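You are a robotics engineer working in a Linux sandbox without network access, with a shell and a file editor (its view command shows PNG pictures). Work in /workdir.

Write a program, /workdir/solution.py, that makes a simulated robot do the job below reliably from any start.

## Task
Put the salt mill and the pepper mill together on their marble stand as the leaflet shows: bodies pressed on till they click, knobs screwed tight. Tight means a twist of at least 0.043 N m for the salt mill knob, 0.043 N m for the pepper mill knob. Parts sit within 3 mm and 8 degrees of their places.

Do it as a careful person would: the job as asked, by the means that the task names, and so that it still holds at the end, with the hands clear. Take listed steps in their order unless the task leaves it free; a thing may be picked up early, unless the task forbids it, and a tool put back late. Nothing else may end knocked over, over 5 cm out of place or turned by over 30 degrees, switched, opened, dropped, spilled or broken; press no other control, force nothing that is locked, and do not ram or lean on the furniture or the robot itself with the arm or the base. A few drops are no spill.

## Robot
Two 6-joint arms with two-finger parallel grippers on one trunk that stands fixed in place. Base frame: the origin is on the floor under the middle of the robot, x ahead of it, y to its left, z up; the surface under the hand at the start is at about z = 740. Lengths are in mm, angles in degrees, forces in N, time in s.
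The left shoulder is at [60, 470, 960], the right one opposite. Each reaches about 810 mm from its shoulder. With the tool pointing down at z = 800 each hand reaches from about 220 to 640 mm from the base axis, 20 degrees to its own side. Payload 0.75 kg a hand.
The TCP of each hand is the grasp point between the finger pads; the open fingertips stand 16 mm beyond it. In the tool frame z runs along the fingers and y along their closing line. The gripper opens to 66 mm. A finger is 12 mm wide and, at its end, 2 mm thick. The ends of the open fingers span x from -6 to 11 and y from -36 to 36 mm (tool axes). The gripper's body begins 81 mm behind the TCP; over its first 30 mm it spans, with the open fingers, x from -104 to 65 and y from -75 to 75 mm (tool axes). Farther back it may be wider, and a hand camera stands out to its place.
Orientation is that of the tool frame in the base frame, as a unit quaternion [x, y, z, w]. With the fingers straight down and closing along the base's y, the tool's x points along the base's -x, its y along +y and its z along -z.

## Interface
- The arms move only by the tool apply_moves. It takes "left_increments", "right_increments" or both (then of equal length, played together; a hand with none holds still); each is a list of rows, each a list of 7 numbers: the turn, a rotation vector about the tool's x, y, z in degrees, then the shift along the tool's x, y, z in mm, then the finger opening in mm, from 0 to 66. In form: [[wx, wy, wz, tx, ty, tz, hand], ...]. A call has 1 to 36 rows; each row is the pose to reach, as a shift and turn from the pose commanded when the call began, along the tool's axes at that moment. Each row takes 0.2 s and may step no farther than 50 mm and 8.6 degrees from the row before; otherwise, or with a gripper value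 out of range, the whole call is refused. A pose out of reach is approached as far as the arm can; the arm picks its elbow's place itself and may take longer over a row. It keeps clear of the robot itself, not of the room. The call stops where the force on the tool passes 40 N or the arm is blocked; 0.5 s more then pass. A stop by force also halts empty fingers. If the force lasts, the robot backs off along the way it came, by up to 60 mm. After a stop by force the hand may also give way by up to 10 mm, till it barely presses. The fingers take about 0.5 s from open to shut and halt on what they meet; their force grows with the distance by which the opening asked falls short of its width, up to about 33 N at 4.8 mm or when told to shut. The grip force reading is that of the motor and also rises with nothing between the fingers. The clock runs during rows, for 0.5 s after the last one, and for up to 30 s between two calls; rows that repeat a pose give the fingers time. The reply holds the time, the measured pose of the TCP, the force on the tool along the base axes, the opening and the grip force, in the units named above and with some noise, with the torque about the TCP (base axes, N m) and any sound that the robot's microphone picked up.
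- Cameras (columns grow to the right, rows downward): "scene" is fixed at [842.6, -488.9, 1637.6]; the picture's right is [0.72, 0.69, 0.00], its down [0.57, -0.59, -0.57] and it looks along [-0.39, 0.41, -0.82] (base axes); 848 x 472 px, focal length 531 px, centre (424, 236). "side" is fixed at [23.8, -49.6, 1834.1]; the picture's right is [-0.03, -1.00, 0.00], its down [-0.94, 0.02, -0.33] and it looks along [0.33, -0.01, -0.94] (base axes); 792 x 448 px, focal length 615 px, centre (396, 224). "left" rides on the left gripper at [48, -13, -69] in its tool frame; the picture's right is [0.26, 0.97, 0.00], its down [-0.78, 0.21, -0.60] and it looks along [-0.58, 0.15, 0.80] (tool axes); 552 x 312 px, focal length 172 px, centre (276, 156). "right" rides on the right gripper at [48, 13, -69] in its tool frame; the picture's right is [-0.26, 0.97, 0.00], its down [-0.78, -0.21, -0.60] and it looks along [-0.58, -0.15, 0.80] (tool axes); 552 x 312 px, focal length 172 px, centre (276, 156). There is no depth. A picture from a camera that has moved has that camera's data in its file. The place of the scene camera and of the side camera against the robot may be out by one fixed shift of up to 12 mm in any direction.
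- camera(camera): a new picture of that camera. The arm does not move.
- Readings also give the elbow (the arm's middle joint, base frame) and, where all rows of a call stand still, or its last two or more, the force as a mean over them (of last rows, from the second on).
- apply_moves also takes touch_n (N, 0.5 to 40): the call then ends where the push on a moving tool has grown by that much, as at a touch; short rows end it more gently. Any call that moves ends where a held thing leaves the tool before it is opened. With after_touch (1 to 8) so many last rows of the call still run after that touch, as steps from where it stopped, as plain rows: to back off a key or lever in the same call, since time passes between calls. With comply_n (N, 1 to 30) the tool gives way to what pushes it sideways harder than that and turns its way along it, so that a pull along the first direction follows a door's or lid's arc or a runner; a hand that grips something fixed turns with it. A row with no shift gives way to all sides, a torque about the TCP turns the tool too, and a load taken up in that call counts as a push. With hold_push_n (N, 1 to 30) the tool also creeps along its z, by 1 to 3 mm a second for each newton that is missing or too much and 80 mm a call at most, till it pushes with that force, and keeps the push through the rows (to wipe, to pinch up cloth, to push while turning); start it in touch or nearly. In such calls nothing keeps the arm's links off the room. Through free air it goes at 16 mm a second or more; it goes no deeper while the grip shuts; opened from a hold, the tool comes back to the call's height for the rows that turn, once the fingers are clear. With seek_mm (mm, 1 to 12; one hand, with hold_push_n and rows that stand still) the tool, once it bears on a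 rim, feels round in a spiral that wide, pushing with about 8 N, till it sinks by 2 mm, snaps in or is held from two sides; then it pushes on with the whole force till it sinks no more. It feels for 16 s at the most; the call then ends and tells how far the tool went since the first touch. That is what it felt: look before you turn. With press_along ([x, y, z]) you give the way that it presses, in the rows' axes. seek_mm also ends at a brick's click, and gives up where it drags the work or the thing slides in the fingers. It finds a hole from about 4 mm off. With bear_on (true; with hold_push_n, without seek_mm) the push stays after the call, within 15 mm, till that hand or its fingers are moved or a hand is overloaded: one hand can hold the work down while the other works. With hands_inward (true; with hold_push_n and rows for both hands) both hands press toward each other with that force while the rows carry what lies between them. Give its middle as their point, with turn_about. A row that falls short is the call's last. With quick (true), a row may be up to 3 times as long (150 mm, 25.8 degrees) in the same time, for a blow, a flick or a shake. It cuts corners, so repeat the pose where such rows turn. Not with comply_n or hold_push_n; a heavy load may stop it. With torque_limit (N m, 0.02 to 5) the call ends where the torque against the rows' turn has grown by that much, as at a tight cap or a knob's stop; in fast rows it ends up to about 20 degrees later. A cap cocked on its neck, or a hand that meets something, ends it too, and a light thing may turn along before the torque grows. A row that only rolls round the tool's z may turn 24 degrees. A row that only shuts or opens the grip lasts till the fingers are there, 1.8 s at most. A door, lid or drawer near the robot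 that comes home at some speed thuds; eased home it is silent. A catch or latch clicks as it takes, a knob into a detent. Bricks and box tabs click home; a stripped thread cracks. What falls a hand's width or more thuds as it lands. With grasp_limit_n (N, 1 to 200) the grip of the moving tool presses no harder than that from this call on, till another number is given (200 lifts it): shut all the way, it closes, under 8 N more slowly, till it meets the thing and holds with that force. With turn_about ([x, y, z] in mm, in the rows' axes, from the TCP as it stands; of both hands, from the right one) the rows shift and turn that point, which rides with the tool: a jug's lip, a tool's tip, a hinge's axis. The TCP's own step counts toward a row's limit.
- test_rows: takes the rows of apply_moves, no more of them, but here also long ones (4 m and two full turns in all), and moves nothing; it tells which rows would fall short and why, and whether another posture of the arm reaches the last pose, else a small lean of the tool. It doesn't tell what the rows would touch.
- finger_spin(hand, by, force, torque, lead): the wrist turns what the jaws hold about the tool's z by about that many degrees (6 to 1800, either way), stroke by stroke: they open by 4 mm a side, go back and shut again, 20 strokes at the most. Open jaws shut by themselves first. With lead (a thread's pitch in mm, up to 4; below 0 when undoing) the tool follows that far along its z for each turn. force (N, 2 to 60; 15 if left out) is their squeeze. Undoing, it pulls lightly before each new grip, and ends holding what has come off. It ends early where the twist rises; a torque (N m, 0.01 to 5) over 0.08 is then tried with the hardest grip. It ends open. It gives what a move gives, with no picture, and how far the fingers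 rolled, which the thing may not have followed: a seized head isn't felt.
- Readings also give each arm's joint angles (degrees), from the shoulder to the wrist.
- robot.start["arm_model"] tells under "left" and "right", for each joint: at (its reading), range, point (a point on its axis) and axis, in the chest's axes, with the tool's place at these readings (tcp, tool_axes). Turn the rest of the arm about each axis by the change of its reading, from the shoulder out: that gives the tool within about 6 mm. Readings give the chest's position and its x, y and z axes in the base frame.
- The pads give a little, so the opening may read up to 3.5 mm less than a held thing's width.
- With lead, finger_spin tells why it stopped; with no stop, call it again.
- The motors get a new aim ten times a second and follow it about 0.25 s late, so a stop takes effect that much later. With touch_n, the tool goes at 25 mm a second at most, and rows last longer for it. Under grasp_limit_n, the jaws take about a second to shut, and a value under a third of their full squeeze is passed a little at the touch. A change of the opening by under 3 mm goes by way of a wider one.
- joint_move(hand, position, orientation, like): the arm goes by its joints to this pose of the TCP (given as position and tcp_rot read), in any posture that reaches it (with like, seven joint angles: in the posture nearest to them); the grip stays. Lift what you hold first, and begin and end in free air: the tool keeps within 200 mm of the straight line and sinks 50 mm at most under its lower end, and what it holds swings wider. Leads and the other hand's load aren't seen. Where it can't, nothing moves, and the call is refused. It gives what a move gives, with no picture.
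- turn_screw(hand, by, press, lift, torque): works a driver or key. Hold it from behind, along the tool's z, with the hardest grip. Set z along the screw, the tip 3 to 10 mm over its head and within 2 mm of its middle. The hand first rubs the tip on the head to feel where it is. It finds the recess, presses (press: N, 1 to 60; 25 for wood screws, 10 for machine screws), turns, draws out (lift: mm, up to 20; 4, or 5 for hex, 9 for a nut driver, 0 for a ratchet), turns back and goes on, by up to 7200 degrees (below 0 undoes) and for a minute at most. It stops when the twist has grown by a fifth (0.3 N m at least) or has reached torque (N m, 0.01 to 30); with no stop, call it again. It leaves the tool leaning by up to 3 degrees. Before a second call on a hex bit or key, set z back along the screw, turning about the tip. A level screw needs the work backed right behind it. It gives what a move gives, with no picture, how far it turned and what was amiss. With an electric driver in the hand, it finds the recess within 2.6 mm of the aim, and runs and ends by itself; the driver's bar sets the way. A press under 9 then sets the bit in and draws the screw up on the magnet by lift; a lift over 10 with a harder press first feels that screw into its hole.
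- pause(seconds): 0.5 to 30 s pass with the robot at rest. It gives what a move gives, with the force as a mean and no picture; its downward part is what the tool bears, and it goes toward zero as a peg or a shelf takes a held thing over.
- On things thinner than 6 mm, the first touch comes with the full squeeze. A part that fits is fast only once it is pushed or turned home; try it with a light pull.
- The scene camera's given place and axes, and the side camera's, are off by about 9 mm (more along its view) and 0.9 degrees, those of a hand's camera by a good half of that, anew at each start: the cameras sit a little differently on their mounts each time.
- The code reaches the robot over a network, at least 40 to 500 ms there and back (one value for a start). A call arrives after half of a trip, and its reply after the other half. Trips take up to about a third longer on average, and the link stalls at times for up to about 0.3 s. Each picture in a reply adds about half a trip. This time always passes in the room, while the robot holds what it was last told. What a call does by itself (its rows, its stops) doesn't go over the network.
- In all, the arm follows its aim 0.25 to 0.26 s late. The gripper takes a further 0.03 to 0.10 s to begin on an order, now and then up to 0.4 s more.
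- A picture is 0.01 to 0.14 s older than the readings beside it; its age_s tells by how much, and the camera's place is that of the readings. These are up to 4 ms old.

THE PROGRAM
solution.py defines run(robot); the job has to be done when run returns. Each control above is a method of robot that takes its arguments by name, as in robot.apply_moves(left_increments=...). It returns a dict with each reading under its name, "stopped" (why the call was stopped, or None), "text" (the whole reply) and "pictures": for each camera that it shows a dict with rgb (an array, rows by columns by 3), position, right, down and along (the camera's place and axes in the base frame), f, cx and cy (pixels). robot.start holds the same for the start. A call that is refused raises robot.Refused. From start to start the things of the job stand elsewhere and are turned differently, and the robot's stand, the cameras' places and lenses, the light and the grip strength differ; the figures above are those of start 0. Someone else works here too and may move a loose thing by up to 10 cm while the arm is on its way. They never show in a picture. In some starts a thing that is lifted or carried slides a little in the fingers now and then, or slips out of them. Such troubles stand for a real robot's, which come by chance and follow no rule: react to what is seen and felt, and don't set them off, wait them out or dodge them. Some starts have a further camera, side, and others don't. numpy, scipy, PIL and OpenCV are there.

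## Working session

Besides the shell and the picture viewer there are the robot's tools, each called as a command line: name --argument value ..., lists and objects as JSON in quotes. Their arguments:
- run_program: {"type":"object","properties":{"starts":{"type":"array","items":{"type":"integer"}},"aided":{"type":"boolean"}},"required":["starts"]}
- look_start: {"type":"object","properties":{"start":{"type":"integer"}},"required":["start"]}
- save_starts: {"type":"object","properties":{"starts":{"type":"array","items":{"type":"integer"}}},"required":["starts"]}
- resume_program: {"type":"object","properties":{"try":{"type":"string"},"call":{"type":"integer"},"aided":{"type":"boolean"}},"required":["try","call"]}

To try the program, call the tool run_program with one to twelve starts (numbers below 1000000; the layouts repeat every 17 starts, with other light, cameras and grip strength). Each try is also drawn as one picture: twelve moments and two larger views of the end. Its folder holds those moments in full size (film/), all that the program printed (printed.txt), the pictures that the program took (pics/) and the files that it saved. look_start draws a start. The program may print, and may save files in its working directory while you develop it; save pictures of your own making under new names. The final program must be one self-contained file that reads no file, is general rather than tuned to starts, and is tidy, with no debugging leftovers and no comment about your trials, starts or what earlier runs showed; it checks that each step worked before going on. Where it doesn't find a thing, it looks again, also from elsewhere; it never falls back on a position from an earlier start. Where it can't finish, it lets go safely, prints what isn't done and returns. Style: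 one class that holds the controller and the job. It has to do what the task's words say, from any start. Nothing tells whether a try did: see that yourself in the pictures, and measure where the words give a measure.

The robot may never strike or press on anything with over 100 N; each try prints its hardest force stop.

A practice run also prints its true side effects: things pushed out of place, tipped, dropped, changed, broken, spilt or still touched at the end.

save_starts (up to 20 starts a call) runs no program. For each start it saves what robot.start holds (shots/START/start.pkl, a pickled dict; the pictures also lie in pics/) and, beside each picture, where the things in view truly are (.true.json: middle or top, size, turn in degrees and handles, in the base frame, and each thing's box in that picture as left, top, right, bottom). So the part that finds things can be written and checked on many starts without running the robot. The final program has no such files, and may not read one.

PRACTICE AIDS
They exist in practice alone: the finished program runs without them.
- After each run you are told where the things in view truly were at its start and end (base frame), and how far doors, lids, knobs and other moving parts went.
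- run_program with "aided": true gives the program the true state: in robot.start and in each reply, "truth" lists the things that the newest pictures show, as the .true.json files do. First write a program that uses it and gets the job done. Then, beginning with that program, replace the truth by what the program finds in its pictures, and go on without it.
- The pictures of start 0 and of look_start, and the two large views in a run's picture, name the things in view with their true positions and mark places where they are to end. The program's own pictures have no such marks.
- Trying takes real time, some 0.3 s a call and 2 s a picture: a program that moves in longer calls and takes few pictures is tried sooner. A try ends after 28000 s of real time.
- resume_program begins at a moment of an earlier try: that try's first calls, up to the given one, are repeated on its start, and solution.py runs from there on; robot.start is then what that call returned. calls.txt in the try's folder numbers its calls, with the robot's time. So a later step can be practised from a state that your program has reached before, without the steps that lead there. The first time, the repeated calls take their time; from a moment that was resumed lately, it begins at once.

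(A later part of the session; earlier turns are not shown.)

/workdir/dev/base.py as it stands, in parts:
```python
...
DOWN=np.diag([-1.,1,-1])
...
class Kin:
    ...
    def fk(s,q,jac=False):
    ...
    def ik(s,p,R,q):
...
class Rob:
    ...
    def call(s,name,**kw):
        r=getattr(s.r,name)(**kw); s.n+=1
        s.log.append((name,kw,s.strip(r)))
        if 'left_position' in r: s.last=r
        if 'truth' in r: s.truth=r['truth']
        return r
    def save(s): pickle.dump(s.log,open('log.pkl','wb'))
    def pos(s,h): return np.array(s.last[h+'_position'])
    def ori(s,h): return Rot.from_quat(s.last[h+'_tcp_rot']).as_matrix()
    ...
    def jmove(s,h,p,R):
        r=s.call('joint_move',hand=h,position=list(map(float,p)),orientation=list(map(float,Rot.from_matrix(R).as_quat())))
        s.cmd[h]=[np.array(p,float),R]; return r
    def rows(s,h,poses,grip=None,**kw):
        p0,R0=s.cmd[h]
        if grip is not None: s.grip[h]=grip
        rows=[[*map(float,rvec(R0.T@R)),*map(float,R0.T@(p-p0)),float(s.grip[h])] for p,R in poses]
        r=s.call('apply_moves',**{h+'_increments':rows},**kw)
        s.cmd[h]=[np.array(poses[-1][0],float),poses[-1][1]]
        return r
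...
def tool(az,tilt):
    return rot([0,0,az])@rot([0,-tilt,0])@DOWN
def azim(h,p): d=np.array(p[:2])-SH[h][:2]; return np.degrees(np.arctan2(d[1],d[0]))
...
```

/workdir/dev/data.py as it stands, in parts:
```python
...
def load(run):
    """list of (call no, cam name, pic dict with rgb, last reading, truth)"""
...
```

```bash
cd /workdir; ls -la . dev runs; cat solution.py; cat dev/base.py
```

```text
.:
total 48
drwxr-xr-x  8 agent agent 4096 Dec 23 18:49 .
drwxr-xr-x 22 root  root  4096 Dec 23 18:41 ..
drwxr-xr-x  3 agent agent 4096 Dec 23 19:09 dev
-rw-r--r--  1 agent agent  552 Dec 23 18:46 leaf.py
drwxr-xr-x  2 agent agent 4096 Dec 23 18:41 pics
drwxr-xr-x 13 agent agent 4096 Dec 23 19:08 runs
drwxr-xr-x 19 agent agent 4096 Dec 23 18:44 shots
-rw-r--r--  1 agent agent 1111 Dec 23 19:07 solution.py
drwxr-xr-x  3 agent agent 4096 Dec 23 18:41 start0
-rw-r--r--  1 agent agent  699 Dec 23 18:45 tab.py
drwxr-xr-x  2 agent agent 4096 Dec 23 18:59 v

dev:
total 532
drwxr-xr-x 3 agent agent   4096 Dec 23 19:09 .
drwxr-xr-x 8 agent agent   4096 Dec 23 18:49 ..
drwxr-xr-x 2 agent agent   4096 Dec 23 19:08 __pycache__
-rw-r--r-- 1 agent agent 468561 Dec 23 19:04 ba.pkl
-rw-r--r-- 1 agent agent   3962 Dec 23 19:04 ba.py
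-rw-r--r-- 1 agent agent   4874 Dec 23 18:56 base.py
-rw-r--r-- 1 agent agent   1268 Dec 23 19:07 cal.pkl
-rw-r--r-- 1 agent agent   1024 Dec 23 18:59 crops.py
-rw-r--r-- 1 agent agent   1127 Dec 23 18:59 crops2.py
-rw-r--r-- 1 agent agent    796 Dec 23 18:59 data.py
-rw-r--r-- 1 agent agent   2355 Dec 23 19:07 em.py
-rw-r--r-- 1 agent agent   2136 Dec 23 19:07 exp.py
-rw-r--r-- 1 agent agent   1165 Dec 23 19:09 kid.py
-rw-r--r-- 1 agent agent   1005 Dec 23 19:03 ov.py
-rw-r--r-- 1 agent agent   3090 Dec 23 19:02 pnp.py
-rw-r--r-- 1 agent agent    735 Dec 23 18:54 view.py
-rw-r--r-- 1 agent agent   6515 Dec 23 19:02 vis0.py

runs:
total 52
drwxr-xr-x 13 agent agent 4096 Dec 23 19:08 .
drwxr-xr-x  8 agent agent 4096 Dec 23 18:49 ..
drwxr-xr-x  3 agent agent 4096 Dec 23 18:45 002_start9
drwxr-xr-x  4 agent agent 4096 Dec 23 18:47 003_start0
drwxr-xr-x  4 agent agent 4096 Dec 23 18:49 004_start0
drwxr-xr-x  4 agent agent 4096 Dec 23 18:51 005_start0
drwxr-xr-x  4 agent agent 4096 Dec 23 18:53 006_start0
drwxr-xr-x  4 agent agent 4096 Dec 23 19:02 007_start0
drwxr-xr-x  4 agent agent 4096 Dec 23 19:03 007_start10
drwxr-xr-x  4 agent agent 4096 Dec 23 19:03 007_start11
drwxr-xr-x  4 agent agent 4096 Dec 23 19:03 007_start3
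drwxr-xr-x  4 agent agent 4096 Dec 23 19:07 008_start0
drwxr-xr-x  4 agent agent 4096 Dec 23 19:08 009_start0
import sys; sys.path.insert(0,'/workdir/dev')
from exp import *
def run(robot):
    b=Ex(robot); b.setup('007_start0'); h='right'
    seat=np.array([482,-81,760])+rot([0,0,13])@[51,8,0]; print(seat)
    b.jmove('left',[400,130,950],tool(-55,35)); b.jmove(h,[400,-300,1030],DOWN)
    N='pepper mill foot'; c=np.array(b.thing(N)['centre']); TL=25
    b.pick(h,c,740+5+16,tool(azim(h,c),TL),grasp_limit_n=15); b.show(h,'grab',N)
    b.shift(h,[0,0,80],hold=2); b.show(h,'lift',N); b.cam(h)
    R=tool(azim(h,seat),TL)
    b.go(h,seat+[0,0,100],R); b.go(h,seat+[0,0,42],R,step=10,hold=1); b.show(h,'over',N)
    pt,Rt=b.true(h); off=np.array(b.thing(N)['centre'])-pt; print('off',off,Rt.T@off)
    b.servo(h,seat+[0,0,19]-off,R); b.show(h,'over',N); b.cam(h); b.cam('left')
    b.down(h,N,seat[:2],769,n=8)
    b.shift(h,[0,0,-10],step=2); b.show(h,'push',N)
    b.shift(h,[0,0,-10],step=2); b.show(h,'push',N)
    b.shift(h,[0,0,20],step=5); b.show(h,'ease',N)
    b.grab(h,66); b.show(h,'open',N)
    b.shift(h,[0,0,80],step=10); b.show(h,'up',N,'marble mill stand'); b.cam(h)
    print('calls',b.n)
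    b.save()
import os, sys, time, pickle
import numpy as np
from scipy.spatial.transform import Rotation as Rot
np.set_printoptions(precision=2, suppress=True, linewidth=200)
DOWN=np.diag([-1.,1,-1])
def rot(v): return Rot.from_rotvec(v,degrees=True).as_matrix()
def rvec(R): return Rot.from_matrix(R).as_rotvec(degrees=True)
J=[0,1,3,4,5,6]
class Kin:
    def __init__(s,m,chest):
        s.q0=np.array(m['at'])[J]; s.pt=np.array(m['point'])[J]+chest; s.ax=np.array(m['axis'])[J]
        s.ax/=np.linalg.norm(s.ax,axis=1)[:,None]
        s.tcp=np.array(m['tcp'])+chest; s.R0=Rot.from_matrix(np.array(m['tool_axes']).T).as_matrix()
        s.range=np.array(m['range'])[J]
    def fk(s,q,jac=False):
        R=np.eye(3); t=np.zeros(3); A=[];P=[]
        for a,p,d in zip(s.ax,s.pt,q-s.q0):
            A.append(R@a);P.append(R@p+t)
            Rj=rot(a*d); t=t+R@(p-Rj@p); R=R@Rj
        p=R@s.tcp+t; Rt=R@s.R0
        if jac:
            A=np.array(A);P=np.array(P)
            return p,Rt,np.vstack([np.cross(A,p-P).T*np.pi/180,A.T])
        return p,Rt
    def ik(s,p,R,q):
        q=np.array(q,float)
        for i in range(30):
            p1,R1,Jm=s.fk(q,True)
            e=np.r_[p-p1,rvec(R@R1.T)]
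            if np.abs(e).max()<1e-4: break
            d=np.linalg.solve(Jm.T@Jm+1e-4*np.eye(6),Jm.T@e)
            q+=d*min(1,20/np.abs(d).max())
        return q
class Rob:
    def __init__(s,robot):
        s.r=robot; s.last=robot.start; s.log=[]; s.n=0
        am=robot.start.get('arm_model')
        if am is None:
            am=pickle.load(open('/workdir/shots/0/start.pkl','rb'))['arm_model']
        s.kin={h:Kin(am[h],np.array([0,0,960.])) for h in ('left','right')}
        s.cmd={h:[s.pos(h),s.ori(h)] for h in ('left','right')}
        s.grip={h:66. for h in ('left','right')}
        s.truth=robot.start.get('truth')
        s.log.append(('start',{},s.strip(robot.start)))
    def strip(s,r):
        d={k:v for k,v in r.items() if k not in('pictures',)}
        d['pictures']={c:{k:v for k,v in p.items() if k!='rgb'} for c,p in r['pictures'].items()}
        return d
    def call(s,name,**kw):
        r=getattr(s.r,name)(**kw); s.n+=1
        s.log.append((name,kw,s.strip(r)))
        if 'left_position' in r: s.last=r
        if 'truth' in r: s.truth=r['truth']
        return r
    def save(s): pickle.dump(s.log,open('log.pkl','wb'))
    def pos(s,h): return np.array(s.last[h+'_position'])
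    def ori(s,h): return Rot.from_quat(s.last[h+'_tcp_rot']).as_matrix()
    def q(s,h): return np.array(s.last[h+'_joint angles'])[J]
    def cam(s,c): return s.call('camera',camera=c)['pictures'][c]
    def jmove(s,h,p,R):
        r=s.call('joint_move',hand=h,position=list(map(float,p)),orientation=list(map(float,Rot.from_matrix(R).as_quat())))
        s.cmd[h]=[np.array(p,float),R]; return r
    def rows(s,h,poses,grip=None,**kw):
        p0,R0=s.cmd[h]
        if grip is not None: s.grip[h]=grip
        rows=[[*map(float,rvec(R0.T@R)),*map(float,R0.T@(p-p0)),float(s.grip[h])] for p,R in poses]
        r=s.call('apply_moves',**{h+'_increments':rows},**kw)
        s.cmd[h]=[np.array(poses[-1][0],float),poses[-1][1]]
        return r
    def line(s,h,p,R=None,step=40,astep=8,hold=0,**kw):
        p0,R0=s.cmd[h]; p=np.array(p,float)
        if R is None: R=R0
        w=rvec(R@R0.T); n=int(max(1,np.ceil(np.linalg.norm(p-p0)/step),np.ceil(np.linalg.norm(w)/astep)))
        poses=[(p0+(p-p0)*i/n,rot(w*i/n)@R0) for i in range(1,n+1)]+[(p,R)]*hold
        for i in range(0,len(poses),36):
            r=s.rows(h,poses[i:i+36],**kw)
            if r['stopped']: print('STOPPED',r['stopped']); break
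        return r
    def thing(s,name,near=None):
        l=[t for t in s.truth if t['name']==name]
        if near is not None: l.sort(key=lambda t:np.linalg.norm(np.array(t['centre'][:2])-near[:2]))
        return l[0] if l else None
SH={'left':np.array([60,470,960.]),'right':np.array([60,-470,960.])}
def tool(az,tilt):
    return rot([0,0,az])@rot([0,-tilt,0])@DOWN
def azim(h,p): d=np.array(p[:2])-SH[h][:2]; return np.degrees(np.arctan2(d[1],d[0]))
def reach(h,p,R): return np.linalg.norm(np.array(p)-199.7*R[:,2]-SH[h])
def boxpts(x,y,z,st=15):
    return np.array(np.meshgrid(*[np.linspace(a,b,int((b-a)/st)+2) for a,b in (x,y,z)])).reshape(3,-1).T
GP=np.vstack([boxpts((-35,35),(-75,75),(-111,-81)),boxpts((-104,-35),(-25,25),(-125,-81)),boxpts((35,65),(-28,28),(-100,-55)),boxpts((-35,35),(-35,35),(-230,-111))]+
   [boxpts((-6-(16-z)*.27,11+(16-z)*.27),(s*39-6,s*39+6),(z,z)) for z in range(-80,17,12) for s in (1,-1)])
def clearance(T,p,R):
    P=GP@R.T+p; c=(P[:,2]-752).min()
    for t in T:
        r=max(t['size'][:2])/2 if t['tilt']<45 else max(t['size'])/2
        d=np.linalg.norm(P[:,:2]-t['centre'][:2],axis=1)-r
        c=min(c,np.maximum(d,P[:,2]-t['foot_top_z'][1]).min())
    c=min(c,(600+(P[:,2]-740)*.4-P[:,0]).min())
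    return c
```

```bash
cd /workdir; cat dev/exp.py; cat dev/vis0.py; cat dev/em.py
```

```text
from base import *
class Ex(Rob):
    def setup(s,run):
        C=pickle.load(open('/workdir/dev/cal.pkl','rb')); s.dq={h:C[run,h][:6] for h in ('left','right')}
        s.std=set(s.last)
    def true(s,h):
        k=s.kin[h]; q=s.q(h); p0,R0=k.fk(q); p1,R1=k.fk(q+s.dq[h])
        return s.pos(h)+p1-p0,R1@R0.T@s.ori(h)
    def toread(s,h,p,R):
        k=s.kin[h]; q=k.ik(p,R,s.q(h)); return k.fk(q-s.dq[h])
    def go(s,h,p,R,**kw):
        pr,Rr=s.toread(h,np.array(p,float),R)
        assert reach(h,pr,Rr)<603,reach(h,pr,Rr)
        return s.line(h,pr+[0,0,8],Rr,**kw)
    def shift(s,h,d,w=(0,0,0),**kw):
        p,R=s.cmd[h]; return s.line(h,p+d,rot(w)@R,**kw)
    def servo(s,h,p,R,tol=.6,ztol=1.5,n=12):
        for i in range(n):
            pt,Rt=s.true(h); e=p-pt; w=rvec(R@Rt.T)
            if np.hypot(*e[:2])<tol and abs(e[2])<ztol and np.linalg.norm(w)<.5: break
            s.shift(h,e,w,hold=1)
        pt,Rt=s.true(h); print('  servo',i,p-pt,rvec(R@Rt.T))
    def show(s,h,tag,*names):
        r=s.last; pt,Rt=s.true(h)
        print(tag,np.round(pt,1),'F',r[h+'_wrist_force'],'g',r[h+'_grip_width'],r[h+'_finger_force'],r['stopped'] or '',
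          {k:v for k,v in r.items() if k not in s.std and 'allow' not in k and 'mean force' not in k} or '')
        for n in names:
            t=s.thing(n,pt); print('      ',n,t and (t['centre'],t['yaw'],t['tilt'],t['foot_top_z']))
    def grab(s,h,g,**kw): return s.rows(h,[tuple(s.cmd[h])],grip=g,**kw)
    def pick(s,h,c,ztcp,R,op=66,**kw):
        s.go(h,[*s.true(h)[0][:2],1010],s.true(h)[1])
        s.go(h,[c[0],c[1],1010],R,grip=op)
        s.go(h,[c[0],c[1],ztcp+40],R,hold=1); s.servo(h,np.array([c[0],c[1],ztcp+40]),R,1.5,4,3)
        s.shift(h,[0,0,-34],step=10); s.servo(h,np.array([c[0],c[1],ztcp]),R,1,1.5)
        s.grab(h,0,**kw)
    def down(s,h,name,xy,zc,step=4,n=12):
        for i in range(n):
            t=s.thing(name,s.true(h)[0]); c=np.array(t['centre'])
            e=np.r_[np.array(xy)-c[:2],0]
            s.shift(h,np.clip(e*.7,-1,1)+[0,0,-step],step=2); s.show(h,' dn',name)
            if s.thing(name,s.true(h)[0])['centre'][2]<=zc: break
import numpy as np, cv2
from types import SimpleNamespace as NS
from scipy.spatial.transform import Rotation as Rot
cv2.setNumThreads(1)
def rot(v): return cv2.Rodrigues(np.radians(np.asarray(v,float)))[0]
def rvec(R): return Rot.from_matrix(R).as_rotvec(degrees=True)
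PROF={
 'foot':[(0,0),(27,0),(27,12),(20.5,12),(20.5,18),(17.5,18),(17.5,11),(3.3,11),(3.3,3),(0,3)],
 'ring':[(13,0),(17,0),(17,18),(12.5,18),(9.5,11)],
 'spring':[(5,0),(6,0),(6,22),(5,22)],
 'bush':[(4.5,0),(13.5,0),(13.5,8),(19,8),(19,16),(4.5,16)],
 'top':[(3.5,0),(22,0),(24,8),(26,16),(26,20),(24.5,25),(21,29.5),(15,32.5),(8,34),(3.5,34)],
 'knob':[(0,0),(7,0),(8.5,2),(8.5,15),(6,19),(0,19)],
 'body':[(21,0),(27,0),(27,12),(26,22),(23.5,35),(21,48),(20,58),(21,68),(23,79),(24.5,88),(24.5,100),(14,100),(14,30),(21,20)],
 'shaft':[(0,0),(2.5,0),(2.5,7),(11.5,7),(6.5,22),(3.6,22),(3.6,137),(2.4,141),(2.4,155),(0,155)],
 'seat':[(27.7,0),(30.5,0),(30.5,5),(27.7,5)],
}
def solid(prof):
    v=np.array(prof,float); d=np.roll(v,-1,0)-v; L=np.linalg.norm(d,axis=1)
    n=np.c_[d[:,1],-d[:,0]]/L[:,None]; npv=np.roll(n,1,0)
    turn=np.degrees(np.arctan2(npv[:,0]*n[:,1]-npv[:,1]*n[:,0],(npv*n).sum(1)))
    R,H=v[:,0].max(),v[:,1].max()
    g=np.zeros((int(H*4)+9,int(R*4)+5),np.uint8)
    w=v.copy(); w[w[:,0]==0,0]=-2
    cv2.fillPoly(g,[np.round((w*4+[0,4])*16).astype(np.int32)],1,shift=4)
    g=cv2.erode(g,np.ones((3,3),np.uint8))
    return NS(v=v,d=d,L=L,n=n,npv=npv,turn=turn,R=R,H=H,grid=g>0)
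STEPS=np.array([1,2,3,4.5,6,8,10,12,14.5,17,20,23,26,30,34,38,43,48,54,60,68,76,86,96,110])
def inside(s,P):
    r=np.minimum(np.hypot(P[...,0],P[...,1])*4+.5,s.grid.shape[1]-1).astype(int)
    z=np.clip(P[...,2]*4+4.5,0,s.grid.shape[0]-1).astype(int)
    return s.grid[z,r]
def outline(s,eye,gap):
    """points, tangents, outward normals, kind(0 silhouette,1 crease), vertex index & weight of next vertex"""
    er,ph=np.hypot(eye[0],eye[1])+1e-6,np.arctan2(eye[1],eye[0])
    r,z=s.v.T
    m=np.where(r>0,np.maximum(np.round(np.pi*r/gap),4)*2,0).astype(int)
    i=np.repeat(np.arange(len(r)),m); a=(np.arange(m.sum())-np.repeat(np.cumsum(m)-m,m)+.5)*2*np.pi/m[i]
    dr,dz=er*np.cos(a)-r[i],eye[2]-z[i]
    f0=s.npv[i,0]*dr+s.npv[i,1]*dz>0; f1=s.n[i,0]*dr+s.n[i,1]*dz>0
    sil=(f0!=f1)&(s.turn[i]>0); k=sil|(f0&f1&(np.abs(s.turn[i])>40))
    i,a,sil=i[k],a[k]+ph,sil[k]; c,sn=np.cos(a),np.sin(a)
    nb=s.n[i]+s.npv[i]
    P=[np.c_[r[i]*c,r[i]*sn,z[i]]];T=[np.c_[-sn,c,0*c]];N=[np.c_[nb[:,0]*c,nb[:,0]*sn,nb[:,1]]];K=[~sil];I=[i+0.]
    cs=(s.n[:,0]*r-s.n[:,1]*(eye[2]-z))/np.maximum(s.n[:,0]*er,1e-9)
    j=np.nonzero((s.n[:,0]>1e-3)&(np.abs(cs)<1))[0]
    view=np.hypot(er,eye[2]-z[j])
    m=np.round(s.L[j]*np.abs(s.d[j,1]*er-s.d[j,0]*(eye[2]-z[j])*cs[j])/s.L[j]/view/gap).astype(int)
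    t=(np.arange(m.sum())-np.repeat(np.cumsum(m)-m,m)+.5)/np.repeat(m,m); j=np.repeat(j,m)
    for sg in (1,-1):
        a=ph+sg*np.arccos(cs[j]); c,sn=np.cos(a),np.sin(a); rr=r[j]+t*s.d[j,0]
        P.append(np.c_[rr*c,rr*sn,z[j]+t*s.d[j,1]]);T.append(np.c_[s.d[j,0]*c,s.d[j,0]*sn,s.d[j,1]]/s.L[j,None])
        N.append(np.c_[s.n[j,0]*c,s.n[j,0]*sn,s.n[j,1]]);K.append(np.zeros(len(j),bool));I.append(j+t)
    P,T,N,K,I=map(np.concatenate,(P,T,N,K,I))
    ray=eye-P; ray/=np.linalg.norm(ray,axis=1)[:,None]
    st=STEPS[STEPS<max(2*s.R,s.H)+5]
    k=~inside(s,P[:,None]+ray[:,None]*st[:,None]).any(1)
    return P[k],T[k],N[k],K[k],I[k]
MIX=np.array([[1,1,1],[2,-2,0],[1,1,-2]],np.float32)*np.array([[1/3],[.5],[.5]],np.float32)
def prep(p):
    im=np.log(p['rgb'].astype(np.float32)+25)@MIX.T
    R=np.array([p['right'],p['down'],p['along']]).T
    u,_,vt=np.linalg.svd(R)
    return NS(im=cv2.GaussianBlur(im,(0,0),.6),R=u@vt,t=np.array(p['position']),f=p['f'],c=np.array([p['cx'],p['cy']])-.5,rgb=p['rgb'],mask=None)
def project(v,X):
    d=(X-v.t)@v.R; z=np.maximum(d[...,2:],1e-3)
    return v.c+v.f*d[...,:2]/z,d
def sample(im,uv):
    uv=uv.astype(np.float32)
    return cv2.remap(im,uv[...,0].reshape(len(uv),-1),uv[...,1].reshape(len(uv),-1),cv2.INTER_LINEAR,borderMode=cv2.BORDER_REPLICATE).reshape(*uv.shape[:-1],-1)
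def planes(v):
    gx=cv2.Sobel(v.im,cv2.CV_32F,1,0)/8; gy=cv2.Sobel(v.im,cv2.CV_32F,0,1)/8
    xx,xy,yy=[cv2.GaussianBlur((a*b).sum(2),(0,0),.8) for a,b in((gx,gx),(gx,gy),(gy,gy))]
    e=xx+yy; v.noise=np.sqrt(np.percentile(e,35))
    k=1/(e+(4*v.noise)**2)
    v.c2=np.dstack([(xx-yy)*k,2*xy*k])
    if v.mask is not None: v.c2[v.mask]=0
def edges(v,things,gap=2.5):
    out=[]
    for k,t in enumerate(things):
        eye=(v.t-t.p)@t.R; u,d=project(v,t.p+t.R[:,2]*t.s.H/2)
        if d[2]<25 or abs(u[0]-v.c[0])>v.c[0]+60 or abs(u[1]-v.c[1])>v.c[1]+60: continue
        P,T,N,K,I=outline(t.s,eye,gap*d[2]/v.f)
        X=P@t.R.T+t.p; u,d=project(v,X); u2,_=project(v,X+.1*T@t.R.T); tg=u2-u; tg/=np.linalg.norm(tg,axis=1)[:,None]+1e-12
        n=np.c_[tg[:,1],-tg[:,0]]; u3,_=project(v,X+.1*N@t.R.T); n*=np.where(((u3-u)*n).sum(1)<0,-1,1)[:,None]
        ok=(d[:,2]>15)&(u[:,0]>2)&(u[:,1]>2)&(u[:,0]<v.im.shape[1]-3)&(u[:,1]<v.im.shape[0]-3)
        if ok.any(): out.append((X[ok],u[ok],n[ok],K[ok],I[ok],np.full(ok.sum(),k)))
    if not out: return None
    return NS(**dict(zip(('X','u','n','crease','I','k'),map(np.concatenate,zip(*out)))))
def search(v,e,w):
    s=np.arange(-w-1,w+1.01,.5); tg=np.c_[-e.n[:,1],e.n[:,0]]
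    uv=e.u[:,None,None]+e.n[:,None,None]*s[None,:,None,None]+tg[:,None,None]*np.array([-1.3,0,1.3])[None,None,:,None]
    c=sample(v.im,uv).mean(2); g=np.linalg.norm(c[:,2:]-c[:,:-2],axis=2); s=s[1:-1]
    pk=(g[:,1:-1]>=g[:,2:])&(g[:,1:-1]>g[:,:-2]); gm=g[:,1:-1]
    sc=np.where(pk,gm/(gm+4*v.noise)*np.exp(-.5*(s[1:-1]/(w*.7))**2),0)
    j=sc.argmax(1); i=np.arange(len(j)); a,b,c=g[i,j],g[i,j+1],g[i,j+2]
    off=s[j+1]+.5*.5*(a-c)/np.minimum(a-2*b+c,-1e-9)
    wt=np.where(sc[i,j]>0,b**2/(b**2+(3*v.noise)**2),0)
    if v.mask is not None:
        ui=np.round(e.u).astype(int); wt[v.mask[ui[:,1],ui[:,0]]]=0
    return np.clip(off,-w,w),wt
def grad(v,e):
    """change of normal offset per world shift of each point"""
    d=(e.X-v.t)@v.R
    g=np.c_[e.n,-(e.n*d[:,:2]).sum(1)/d[:,2]]*(v.f/d[:,2:])
    return g@v.R.T
def draw(v,e,scale=3,wt=None):
    im=cv2.resize((255*(v.rgb[:,:,::-1]/255.)**.7).astype(np.uint8),None,fx=scale,fy=scale,interpolation=cv2.INTER_CUBIC)
    if e is not None:
      for i,(u,k) in enumerate(zip(e.u,e.crease)):
        cv2.circle(im,tuple(np.round(((u+.5)*scale-.5)*8).astype(int)),8,(0,255,255) if k else (0,255,0),-1,cv2.LINE_AA,3)
    return im
from base import *
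import collections
V=pickle.load(open('ba.pkl','rb'))
am=pickle.load(open('/workdir/shots/0/start.pkl','rb'))['arm_model']
K={h:Kin(am[h],np.array([0,0,960.])) for h in am}
by=collections.defaultdict(list)
for r in V: by[r['run'],r['cam']].append(r)
def chain(k,q):
    R=np.eye(3); t=np.zeros(3); A=[];P=[]
    for a,p,d in zip(k.ax,k.pt,q-k.q0):
        A.append(R@a);P.append(R@p+t); Rj=rot(a*d); t=t+R@(p-Rj@p); R=R@Rj
    return np.array(A),np.array(P),R@k.tcp+t,R@k.R0
def design(h,r,mode):
    q=np.array(r['last'][h+'_joint angles'])[J]; A,P,tcp,Rt=chain(K[h],q); c=r['t0']
    Jq=np.vstack([np.cross(A,c-P).T*np.pi/180,A.T])
    cols=[Jq,np.vstack([Rt,np.zeros((3,3))]),np.vstack([np.zeros((3,3)),Rt])]; sg=[2]*6+[4]*3+[.5]*3
    masses=[((P[1]+P[2])/2,.8,2),(P[3],.9,3),(P[4]+.35*(tcp-P[4]),1.0,6)]
    tau=np.array([sum(np.dot(np.cross(x-P[j],[0,0,-9.81*m]),A[j])/1000 for x,m,upto in masses if j<upto) for j in range(6)])
    if 'c' in mode: cols.append(Jq[:,1:5]*tau[1:5]); sg+=[.3,.3,1,1]
    if 'g' in mode: cols.append(Jq*(q-[30,20,80,0,50,0])/60); sg+=[.5]*6
    if 'b' in mode: cols.append(np.eye(6)); sg+=[3]*3+[.5]*3
    if 's' in mode: cols.append(Jq[:,1:5]*np.tanh(tau[1:5]/.05)); sg+=[.3]*4
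    return np.hstack(cols),np.array(sg),Jq,tau
CAL={}
for mode in ['']:
  print('MODE',mode); tot=[]
  for (run,h),l in by.items():
    H=0;b=0;Ds=[]
    for r in l:
        D,sg,Jq,tau=design(h,r,mode); y=np.r_[r['t']-r['t0'],rvec(r['R']@r['R0'].T)]
        W=np.linalg.inv(r['cov']+np.diag([.3]*3+[.08]*3)**2); Ds.append((D,y,W,Jq,r,tau))
    ww=np.ones(len(l))
    for it in range(5):
        H=np.diag(1/sg**2)+sum(w*D.T@W@D for w,(D,y,W,*_) in zip(ww,Ds)); x=np.linalg.solve(H,sum(w*D.T@W@y for w,(D,y,W,*_) in zip(ww,Ds)))
        chi=np.array([(y-D@x)@W@(y-D@x) for D,y,W,*_ in Ds]); ww=1/(1+chi/20)
    CAL[run,h]=x; print(run,h,np.round(x,1))
    res=np.array([y-D@x for D,y,*_ in Ds]); tot.append(res)
    if mode in('c',): print(run,h,len(l),np.round(x,1),np.round(np.median(chi),1))
    if mode=='c' and run=='007_start0':
        for (D,y,W,Jq,r,tau),e in zip(Ds,res):
            dq=np.linalg.solve(Jq.T@W@Jq+np.eye(6)*1,Jq.T@W@e)
            print('    ',r['i'],e,dq,np.round((e-Jq@dq)@W@(e-Jq@dq),1))
  tot=np.vstack(tot); print('  mad',np.median(np.abs(tot),0)*1.48)
pickle.dump(CAL,open('cal.pkl','wb'))
```

View /workdir/start0/pics/000_scene.png

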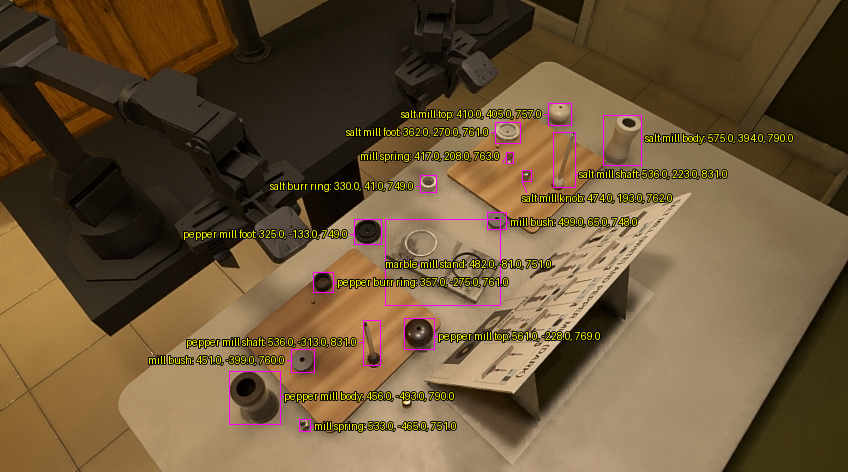

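```bash
cd /workdir; ls v; ls runs/009_start0 runs/009_start0/pics runs/008_start0/pics; cat runs/009_start0/printed.txt; cat dev/kid.py; cat dev/view.py dev/data.py; python3 -c "
import pickle
s=pickle.load(open('shots/0/start.pkl','rb'))
print(s['arm_model'])
print(s['text'])
"
```

```text
a.png
all_scene0.png
all_scene1.png
all_scene2.png
all_side0.png
all_side1.png
all_side2.png
b.png
leaf14.png
leaf3.png
s0_scene.png
s0_side.png
s9.png
runs/008_start0/pics:
000_left.json
000_left.png
000_right.json
000_right.png
000_scene.json
000_scene.png
000_side.json
000_side.png
004_left.json
004_left.png
005_right.json
005_right.png
008_left.json
008_left.png
009_right.json
009_right.png
011_left.json
011_left.png
012_right.json
012_right.png
014_left.json
014_left.png
015_right.json
015_right.png
018_left.json
018_left.png
019_right.json
019_right.png
023_left.json
023_left.png
024_right.json
024_right.png
026_left.json
026_left.png
027_right.json
027_right.png
029_left.json
029_left.png
031_right.json
031_right.png
033_left.json
033_left.png
034_right.json
034_right.png
037_left.json
037_left.png
039_left.json
039_left.png

runs/009_start0:
calls.txt
film
film.png
log.pkl
pics
printed.txt
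solution.py

runs/009_start0/pics:
000_left.json
000_left.png
000_right.json
000_right.png
000_scene.json
000_scene.png
000_side.json
000_side.png
018_right.json
018_right.png
035_right.json
035_right.png
036_left.json
036_left.png
054_right.json
054_right.png
[529.89 -61.73 760.  ]
  servo 2 [-0.23  1.53  2.48] [0.31 0.2  0.1 ]
  servo 3 [-0.27  0.51  0.44] [ 0.04 -0.07  0.01]
grab [ 326.7 -134.3  760.6] F [-3.5, -5.9, 3.3] g 53.5 13.1  
       pepper mill foot ([329.0, -136.0, 749.0], -13.0, 0, [740.0, 758.0])
lift [ 324.1 -136.7  831.2] F [1.2, -0.7, -8.6] g 53.5 13.2  
       pepper mill foot ([327.0, -139.0, 819.0], -14.0, 2, [809.0, 829.0])
over [529.6 -64.2 805.2] F [0.3, 0.5, 3.8] g 53.5 13.2  
       pepper mill foot ([532.0, -66.0, 794.0], -24.0, 1, [784.0, 803.0])
off [  2.39  -1.78 -11.25] [ 4.04 -2.88 10.53]
  servo 11 [0.65 0.44 2.67] [ 0.31 -0.13 -0.06]
over [526.9 -60.4 787.6] F [5.5, 4.3, -5.1] g 53.5 13.3  
       pepper mill foot ([530.0, -62.0, 776.0], -24.0, 0, [767.0, 785.0])
 dn [527.4 -60.  788.5] F [1.1, 0.5, -2.7] g 53.5 12.6  
       pepper mill foot ([530.0, -61.0, 776.0], -24.0, 0, [767.0, 785.0])
 dn [528.4 -59.  789.2] F [6.4, 4.5, -1.7] g 53.5 13.0  
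       pepper mill foot ([531.0, -60.0, 777.0], -24.0, 1, [768.0, 787.0])
 dn [529.3 -58.1 789.5] F [6.4, 6.8, -0.4] g 53.5 13.0  
       pepper mill foot ([532.0, -60.0, 778.0], -24.0, 1, [768.0, 787.0])
 dn [527.9 -59.4 785.6] F [8.0, 7.3, -0.7] g 53.5 13.2  
       pepper mill foot ([531.0, -61.0, 774.0], -24.0, 1, [764.0, 783.0])
 dn [527.6 -59.5 783.8] F [7.4, 6.6, 0.8] g 53.5 12.7  
       pepper mill foot ([530.0, -61.0, 772.0], -24.0, 1, [762.0, 782.0])
 dn [528.3 -58.8 783.7] F [3.3, 4.1, 3.4] g 53.5 12.8  
       pepper mill foot ([531.0, -60.0, 772.0], -24.0, 2, [762.0, 782.0])
 dn [529.  -58.  783.6] F [3.1, 2.9, 6.1] g 53.5 13.4  
       pepper mill foot ([532.0, -59.0, 772.0], -24.0, 2, [762.0, 782.0])
 dn [529.5 -57.7 783.4] F [2.6, 1.9, 9.2] g 53.5 13.4  
       pepper mill foot ([533.0, -59.0, 772.0], -24.0, 3, [761.0, 782.0])
push [531.3 -56.2 782.6] F [-1.1, -1.2, 15.5] g 53.5 12.6  
       pepper mill foot ([534.0, -58.0, 771.0], -23.0, 4, [761.0, 782.0])
push [532.6 -54.9 778.7] F [-17.1, -14.4, 21.7] g 53.5 13.4  
       pepper mill foot ([535.0, -57.0, 771.0], -22.0, 9, [758.0, 784.0])
ease [530.5 -56.3 779.1] F [12.0, 11.4, 0.5] g 53.5 13.3  
       pepper mill foot ([533.0, -58.0, 771.0], -23.0, 8, [758.0, 784.0])
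open [527.3 -52.7 779.6] F [-5.1, -3.0, 0.6] g 65.9 0.1  
       pepper mill foot ([532.0, -57.0, 771.0], -23.0, 9, [757.0, 785.0])
up [522.8 -66.1 832.4] F [1.8, 0.2, -8.0] g 66.1 0.0  
       pepper mill foot ([532.0, -57.0, 771.0], -23.0, 9, [757.0, 785.0])
       marble mill stand ([483.0, -81.0, 751.0], 12.0, 0, [740.0, 763.0])
calls 45
from base import *
def replay(run):
    L=pickle.load(open(f'/workdir/runs/{run}/log.pkl','rb')); am=L[0][2]['arm_model']
    K={h:Kin(am[h],np.array([0,0,960.])) for h in am}; cmd={}; out=[]
    for n,kw,r in L[1:]:
        if n=='joint_move': cmd[kw['hand']]=(np.array(kw['position']),Rot.from_quat(kw['orientation']).as_matrix())
        for h in K:
            if h+'_increments' in kw and h in cmd:
                w=np.array(kw[h+'_increments'][-1]); p,R=cmd[h]; cmd[h]=(p+R@w[3:6],R@rot(w[:3]))
                q=np.array(r[h+'_joint angles'])[J]; qc=K[h].ik(*cmd[h],q); p,R,Jm=K[h].fk(q,True)
                tau=Jm.T@np.r_[np.array(r[h+'_wrist_force'])/1000*180/np.pi,r[h+'_moment']]
                out.append((h,q,qc,tau,np.array(r[h+'_position']),cmd[h][0],np.array(r[h+'_wrist_force'])))
    return out
if __name__=='__main__':
  o=replay('005_start0')
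  E=np.array([x[2]-x[1] for x in o]); T=np.array([x[3] for x in o])
  A=np.c_[E,np.ones(len(E))]
  X=np.linalg.lstsq(A,T,rcond=None)[0]; print(X.T, (T-A@X).std(0), T.std(0))
  for x in o[-21::2]: print(x[2]-x[1],x[3])
  print()
  for x in replay('009_start0')[-32:]: print(x[2]-x[1],x[3],x[5]-x[4])
import sys,glob,cv2,numpy as np,os
def sheet(files,out,cols=3,scale=1.0,crop=None):
    ims=[]
    for f in files:
        im=cv2.imread(f) if isinstance(f,str) else f
        if crop: im=im[crop[1]:crop[3],crop[0]:crop[2]]
        if scale!=1: im=cv2.resize(im,None,fx=scale,fy=scale,interpolation=cv2.INTER_CUBIC)
        im=im.copy()
        if isinstance(f,str): cv2.putText(im,os.path.basename(f)[:-4],(4,14),0,.5,(0,255,0),1)
        ims.append(im)
    H=max(i.shape[0] for i in ims);W=max(i.shape[1] for i in ims)
    ims=[cv2.copyMakeBorder(i,0,H-i.shape[0],0,W-i.shape[1],0) for i in ims]
    while len(ims)%cols: ims.append(ims[0]*0)
    cv2.imwrite(out,np.vstack([np.hstack(ims[i:i+cols]) for i in range(0,len(ims),cols)]))
import pickle,glob,cv2,numpy as np,json,os
def load(run):
    """list of (call no, cam name, pic dict with rgb, last reading, truth)"""
    L=pickle.load(open(f'/workdir/runs/{run}/log.pkl','rb')); out=[]; last=None
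    F={c:sorted(glob.glob(f'/workdir/runs/{run}/pics/*_{c}.png'),key=lambda f:int(os.path.basename(f).split('_')[0])) for c in ('left','right','scene','side')}
    for i,(n,kw,r) in enumerate(L):
        if 'left_position' in r: last=r
        for c,p in r['pictures'].items():
            p=dict(p); p['rgb']=cv2.imread(F[c].pop(0))[:,:,::-1].copy()
            out.append((i,c,p,last,r.get('truth')))
    return out
def proj(p,X):
    d=np.asarray(X,float)-p['position']; z=d@p['along']
    return np.stack([p['cx']+p['f']*(d@p['right'])/z,p['cy']+p['f']*(d@p['down'])/z],-1),z
{'left': {'at': [56.35, 37.26, 0.0, 46.98, -0.03, 96.87, 55.96], 'range': [[-175.0, 175.0], [-104.0, 70.0], [0.0, 0.0], [2.0, 178.0], [-175.0, 175.0], [-105.0, 126.0], [-175.0, 175.0]], 'point': [[60.0, 470.0, -48.0], [60.0, 470.0, 0.0], [60.0, 470.0, 0.0], [186.9, 279.3, 202.7], [297.2, 113.7, 222.8], [352.3, 30.9, 232.8], [351.2, 32.6, 128.1]], 'axis': [[0.0, 0.0, -1.0], [0.8324, 0.5541, 0.0], [0.0, 0.0, 0.0], [0.8324, 0.5541, 0.0], [-0.5513, 0.8282, -0.1004], [0.8324, 0.5542, 0.0006], [0.0103, -0.0165, 0.9998]], 'slides': [False, False, False, False, False, False, False], 'tcp': [350.3, 34.2, 33.1], 'tool_axes': [[-0.9999, 0.006, 0.0096], [0.0061, 0.9998, 0.0164], [-0.0095, 0.0164, -0.9998]]}, 'right': {'at': [16.04, 1.97, 0.0, 90.1, 0.03, 88.74, 15.84], 'range': [[-175.0, 175.0], [-104.0, 70.0], [0.0, 0.0], [2.0, 178.0], [-175.0, 175.0], [-105.0, 126.0], [-175.0, 175.0]], 'point': [[60.0, -470.0, -48.1], [60.0, -470.0, 0.0], [60.0, -470.0, 0.0], [127.1, -450.7, 297.8], [319.2, -395.5, 290.5], [415.3, -367.9, 286.9], [413.8, -368.2, 182.2]], 'axis': [[0.0, 0.0, 1.0], [-0.2763, 0.9611, 0.0], [0.0, 0.0, 0.0], [-0.2763, 0.9611, 0.0], [0.9605, 0.2761, -0.0362], [-0.2762, 0.9611, 0.0005], [-0.0138, -0.0034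, -0.9999]], 'slides': [False, False, False, False, False, False, False], 'tcp': [412.6, -368.6, 87.2], 'tool_axes': [[-0.9999, -0.0026, 0.013], [-0.0026, 1.0, -0.0034], [-0.013, -0.0034, -0.9999]]}}
time_s: 0.0
left_position: [350.3, 34.0, 993.1]
left_tcp_rot: [0.004, 1.0, 0.008, -0.004]
left_wrist_force: [0.5, -0.3, 0.2]
left_moment: [-0.01, 0.0, 0.01]
left_grip_width: 66.1
left_finger_force: 0.2
left_joint angles: [56.4, 37.3, 0.0, 47.0, 0.0, 96.9, 56.0]
left_elbow: [187.0, 279.1, 1163.0]
right_position: [412.4, -368.7, 1047.4]
right_tcp_rot: [-0.001, 1.0, -0.002, -0.006]
right_wrist_force: [0.4, -0.2, -1.1]
right_moment: [0.03, -0.03, -0.05]
right_grip_width: 66.1
right_finger_force: 0.0
right_joint angles: [16.0, 2.0, 0.0, 90.1, 0.0, 88.7, 15.8]
right_elbow: [126.9, -451.2, 1258.0]
chest position: [-0.1, 0.0, 960.0]
chest axes: [[1.0, -0.0004, 0.0], [0.0004, 1.0, 0.0], [0.0, 0.0, 1.0]]
```

View /workdir/start0/pics/000_side.png

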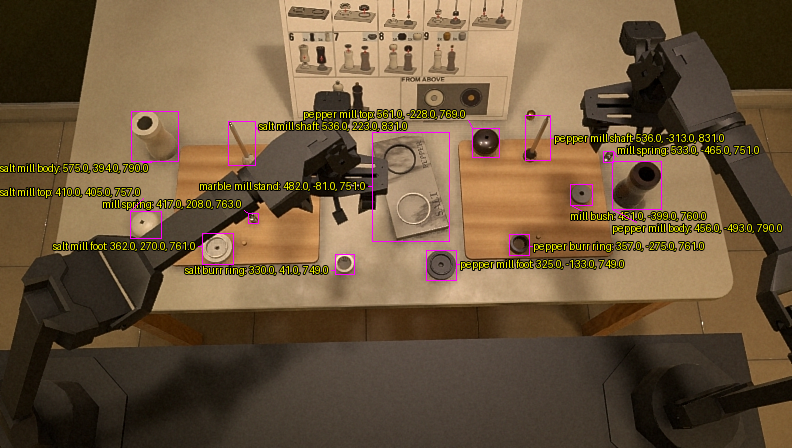

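```bash
cd /workdir; cat > solution.py <<'EOF'
import sys; sys.path.insert(0,'/workdir/dev')
from base import *
def run(robot):
    b=Rob(robot); h='right'; k=b.kin[h]
    b.jmove('left',[200,600,1080],DOWN)
    p=np.array([480,-80,980.]); R=tool(azim(h,p),25)
    b.jmove(h,p,R); q0=k.ik(p,R,b.q(h)); out=[]
    def go(q,tag):
        r=b.rows(h,[k.fk(q)])
        out.append((tag,q.copy(),k.ik(b.pos(h),b.ori(h),b.q(h)),b.q(h),b.pos(h),np.array(r[h+'_wrist_force']),np.array(r[h+'_moment']),r['time_s']))
    for j,a in ((0,.1),(1,.3),(2,.3),(3,.3),(4,.3),(5,.3)):
        for s in list(range(1,9))+list(range(7,-9,-1))+list(range(-7,1)):
            q=q0.copy(); q[j]+=a*s; go(q,j)
    for i in range(4):
        r=b.call('pause',seconds=5)
        out.append((9,q0.copy(),k.ik(b.pos(h),b.ori(h),b.q(h)),b.q(h),b.pos(h),np.array(r[h+'_wrist_force']),np.array(r[h+'_moment']),r['time_s']))
    pickle.dump((q0,out),open('out.pkl','wb')); b.save()
EOF
```

```text
(no output)
```

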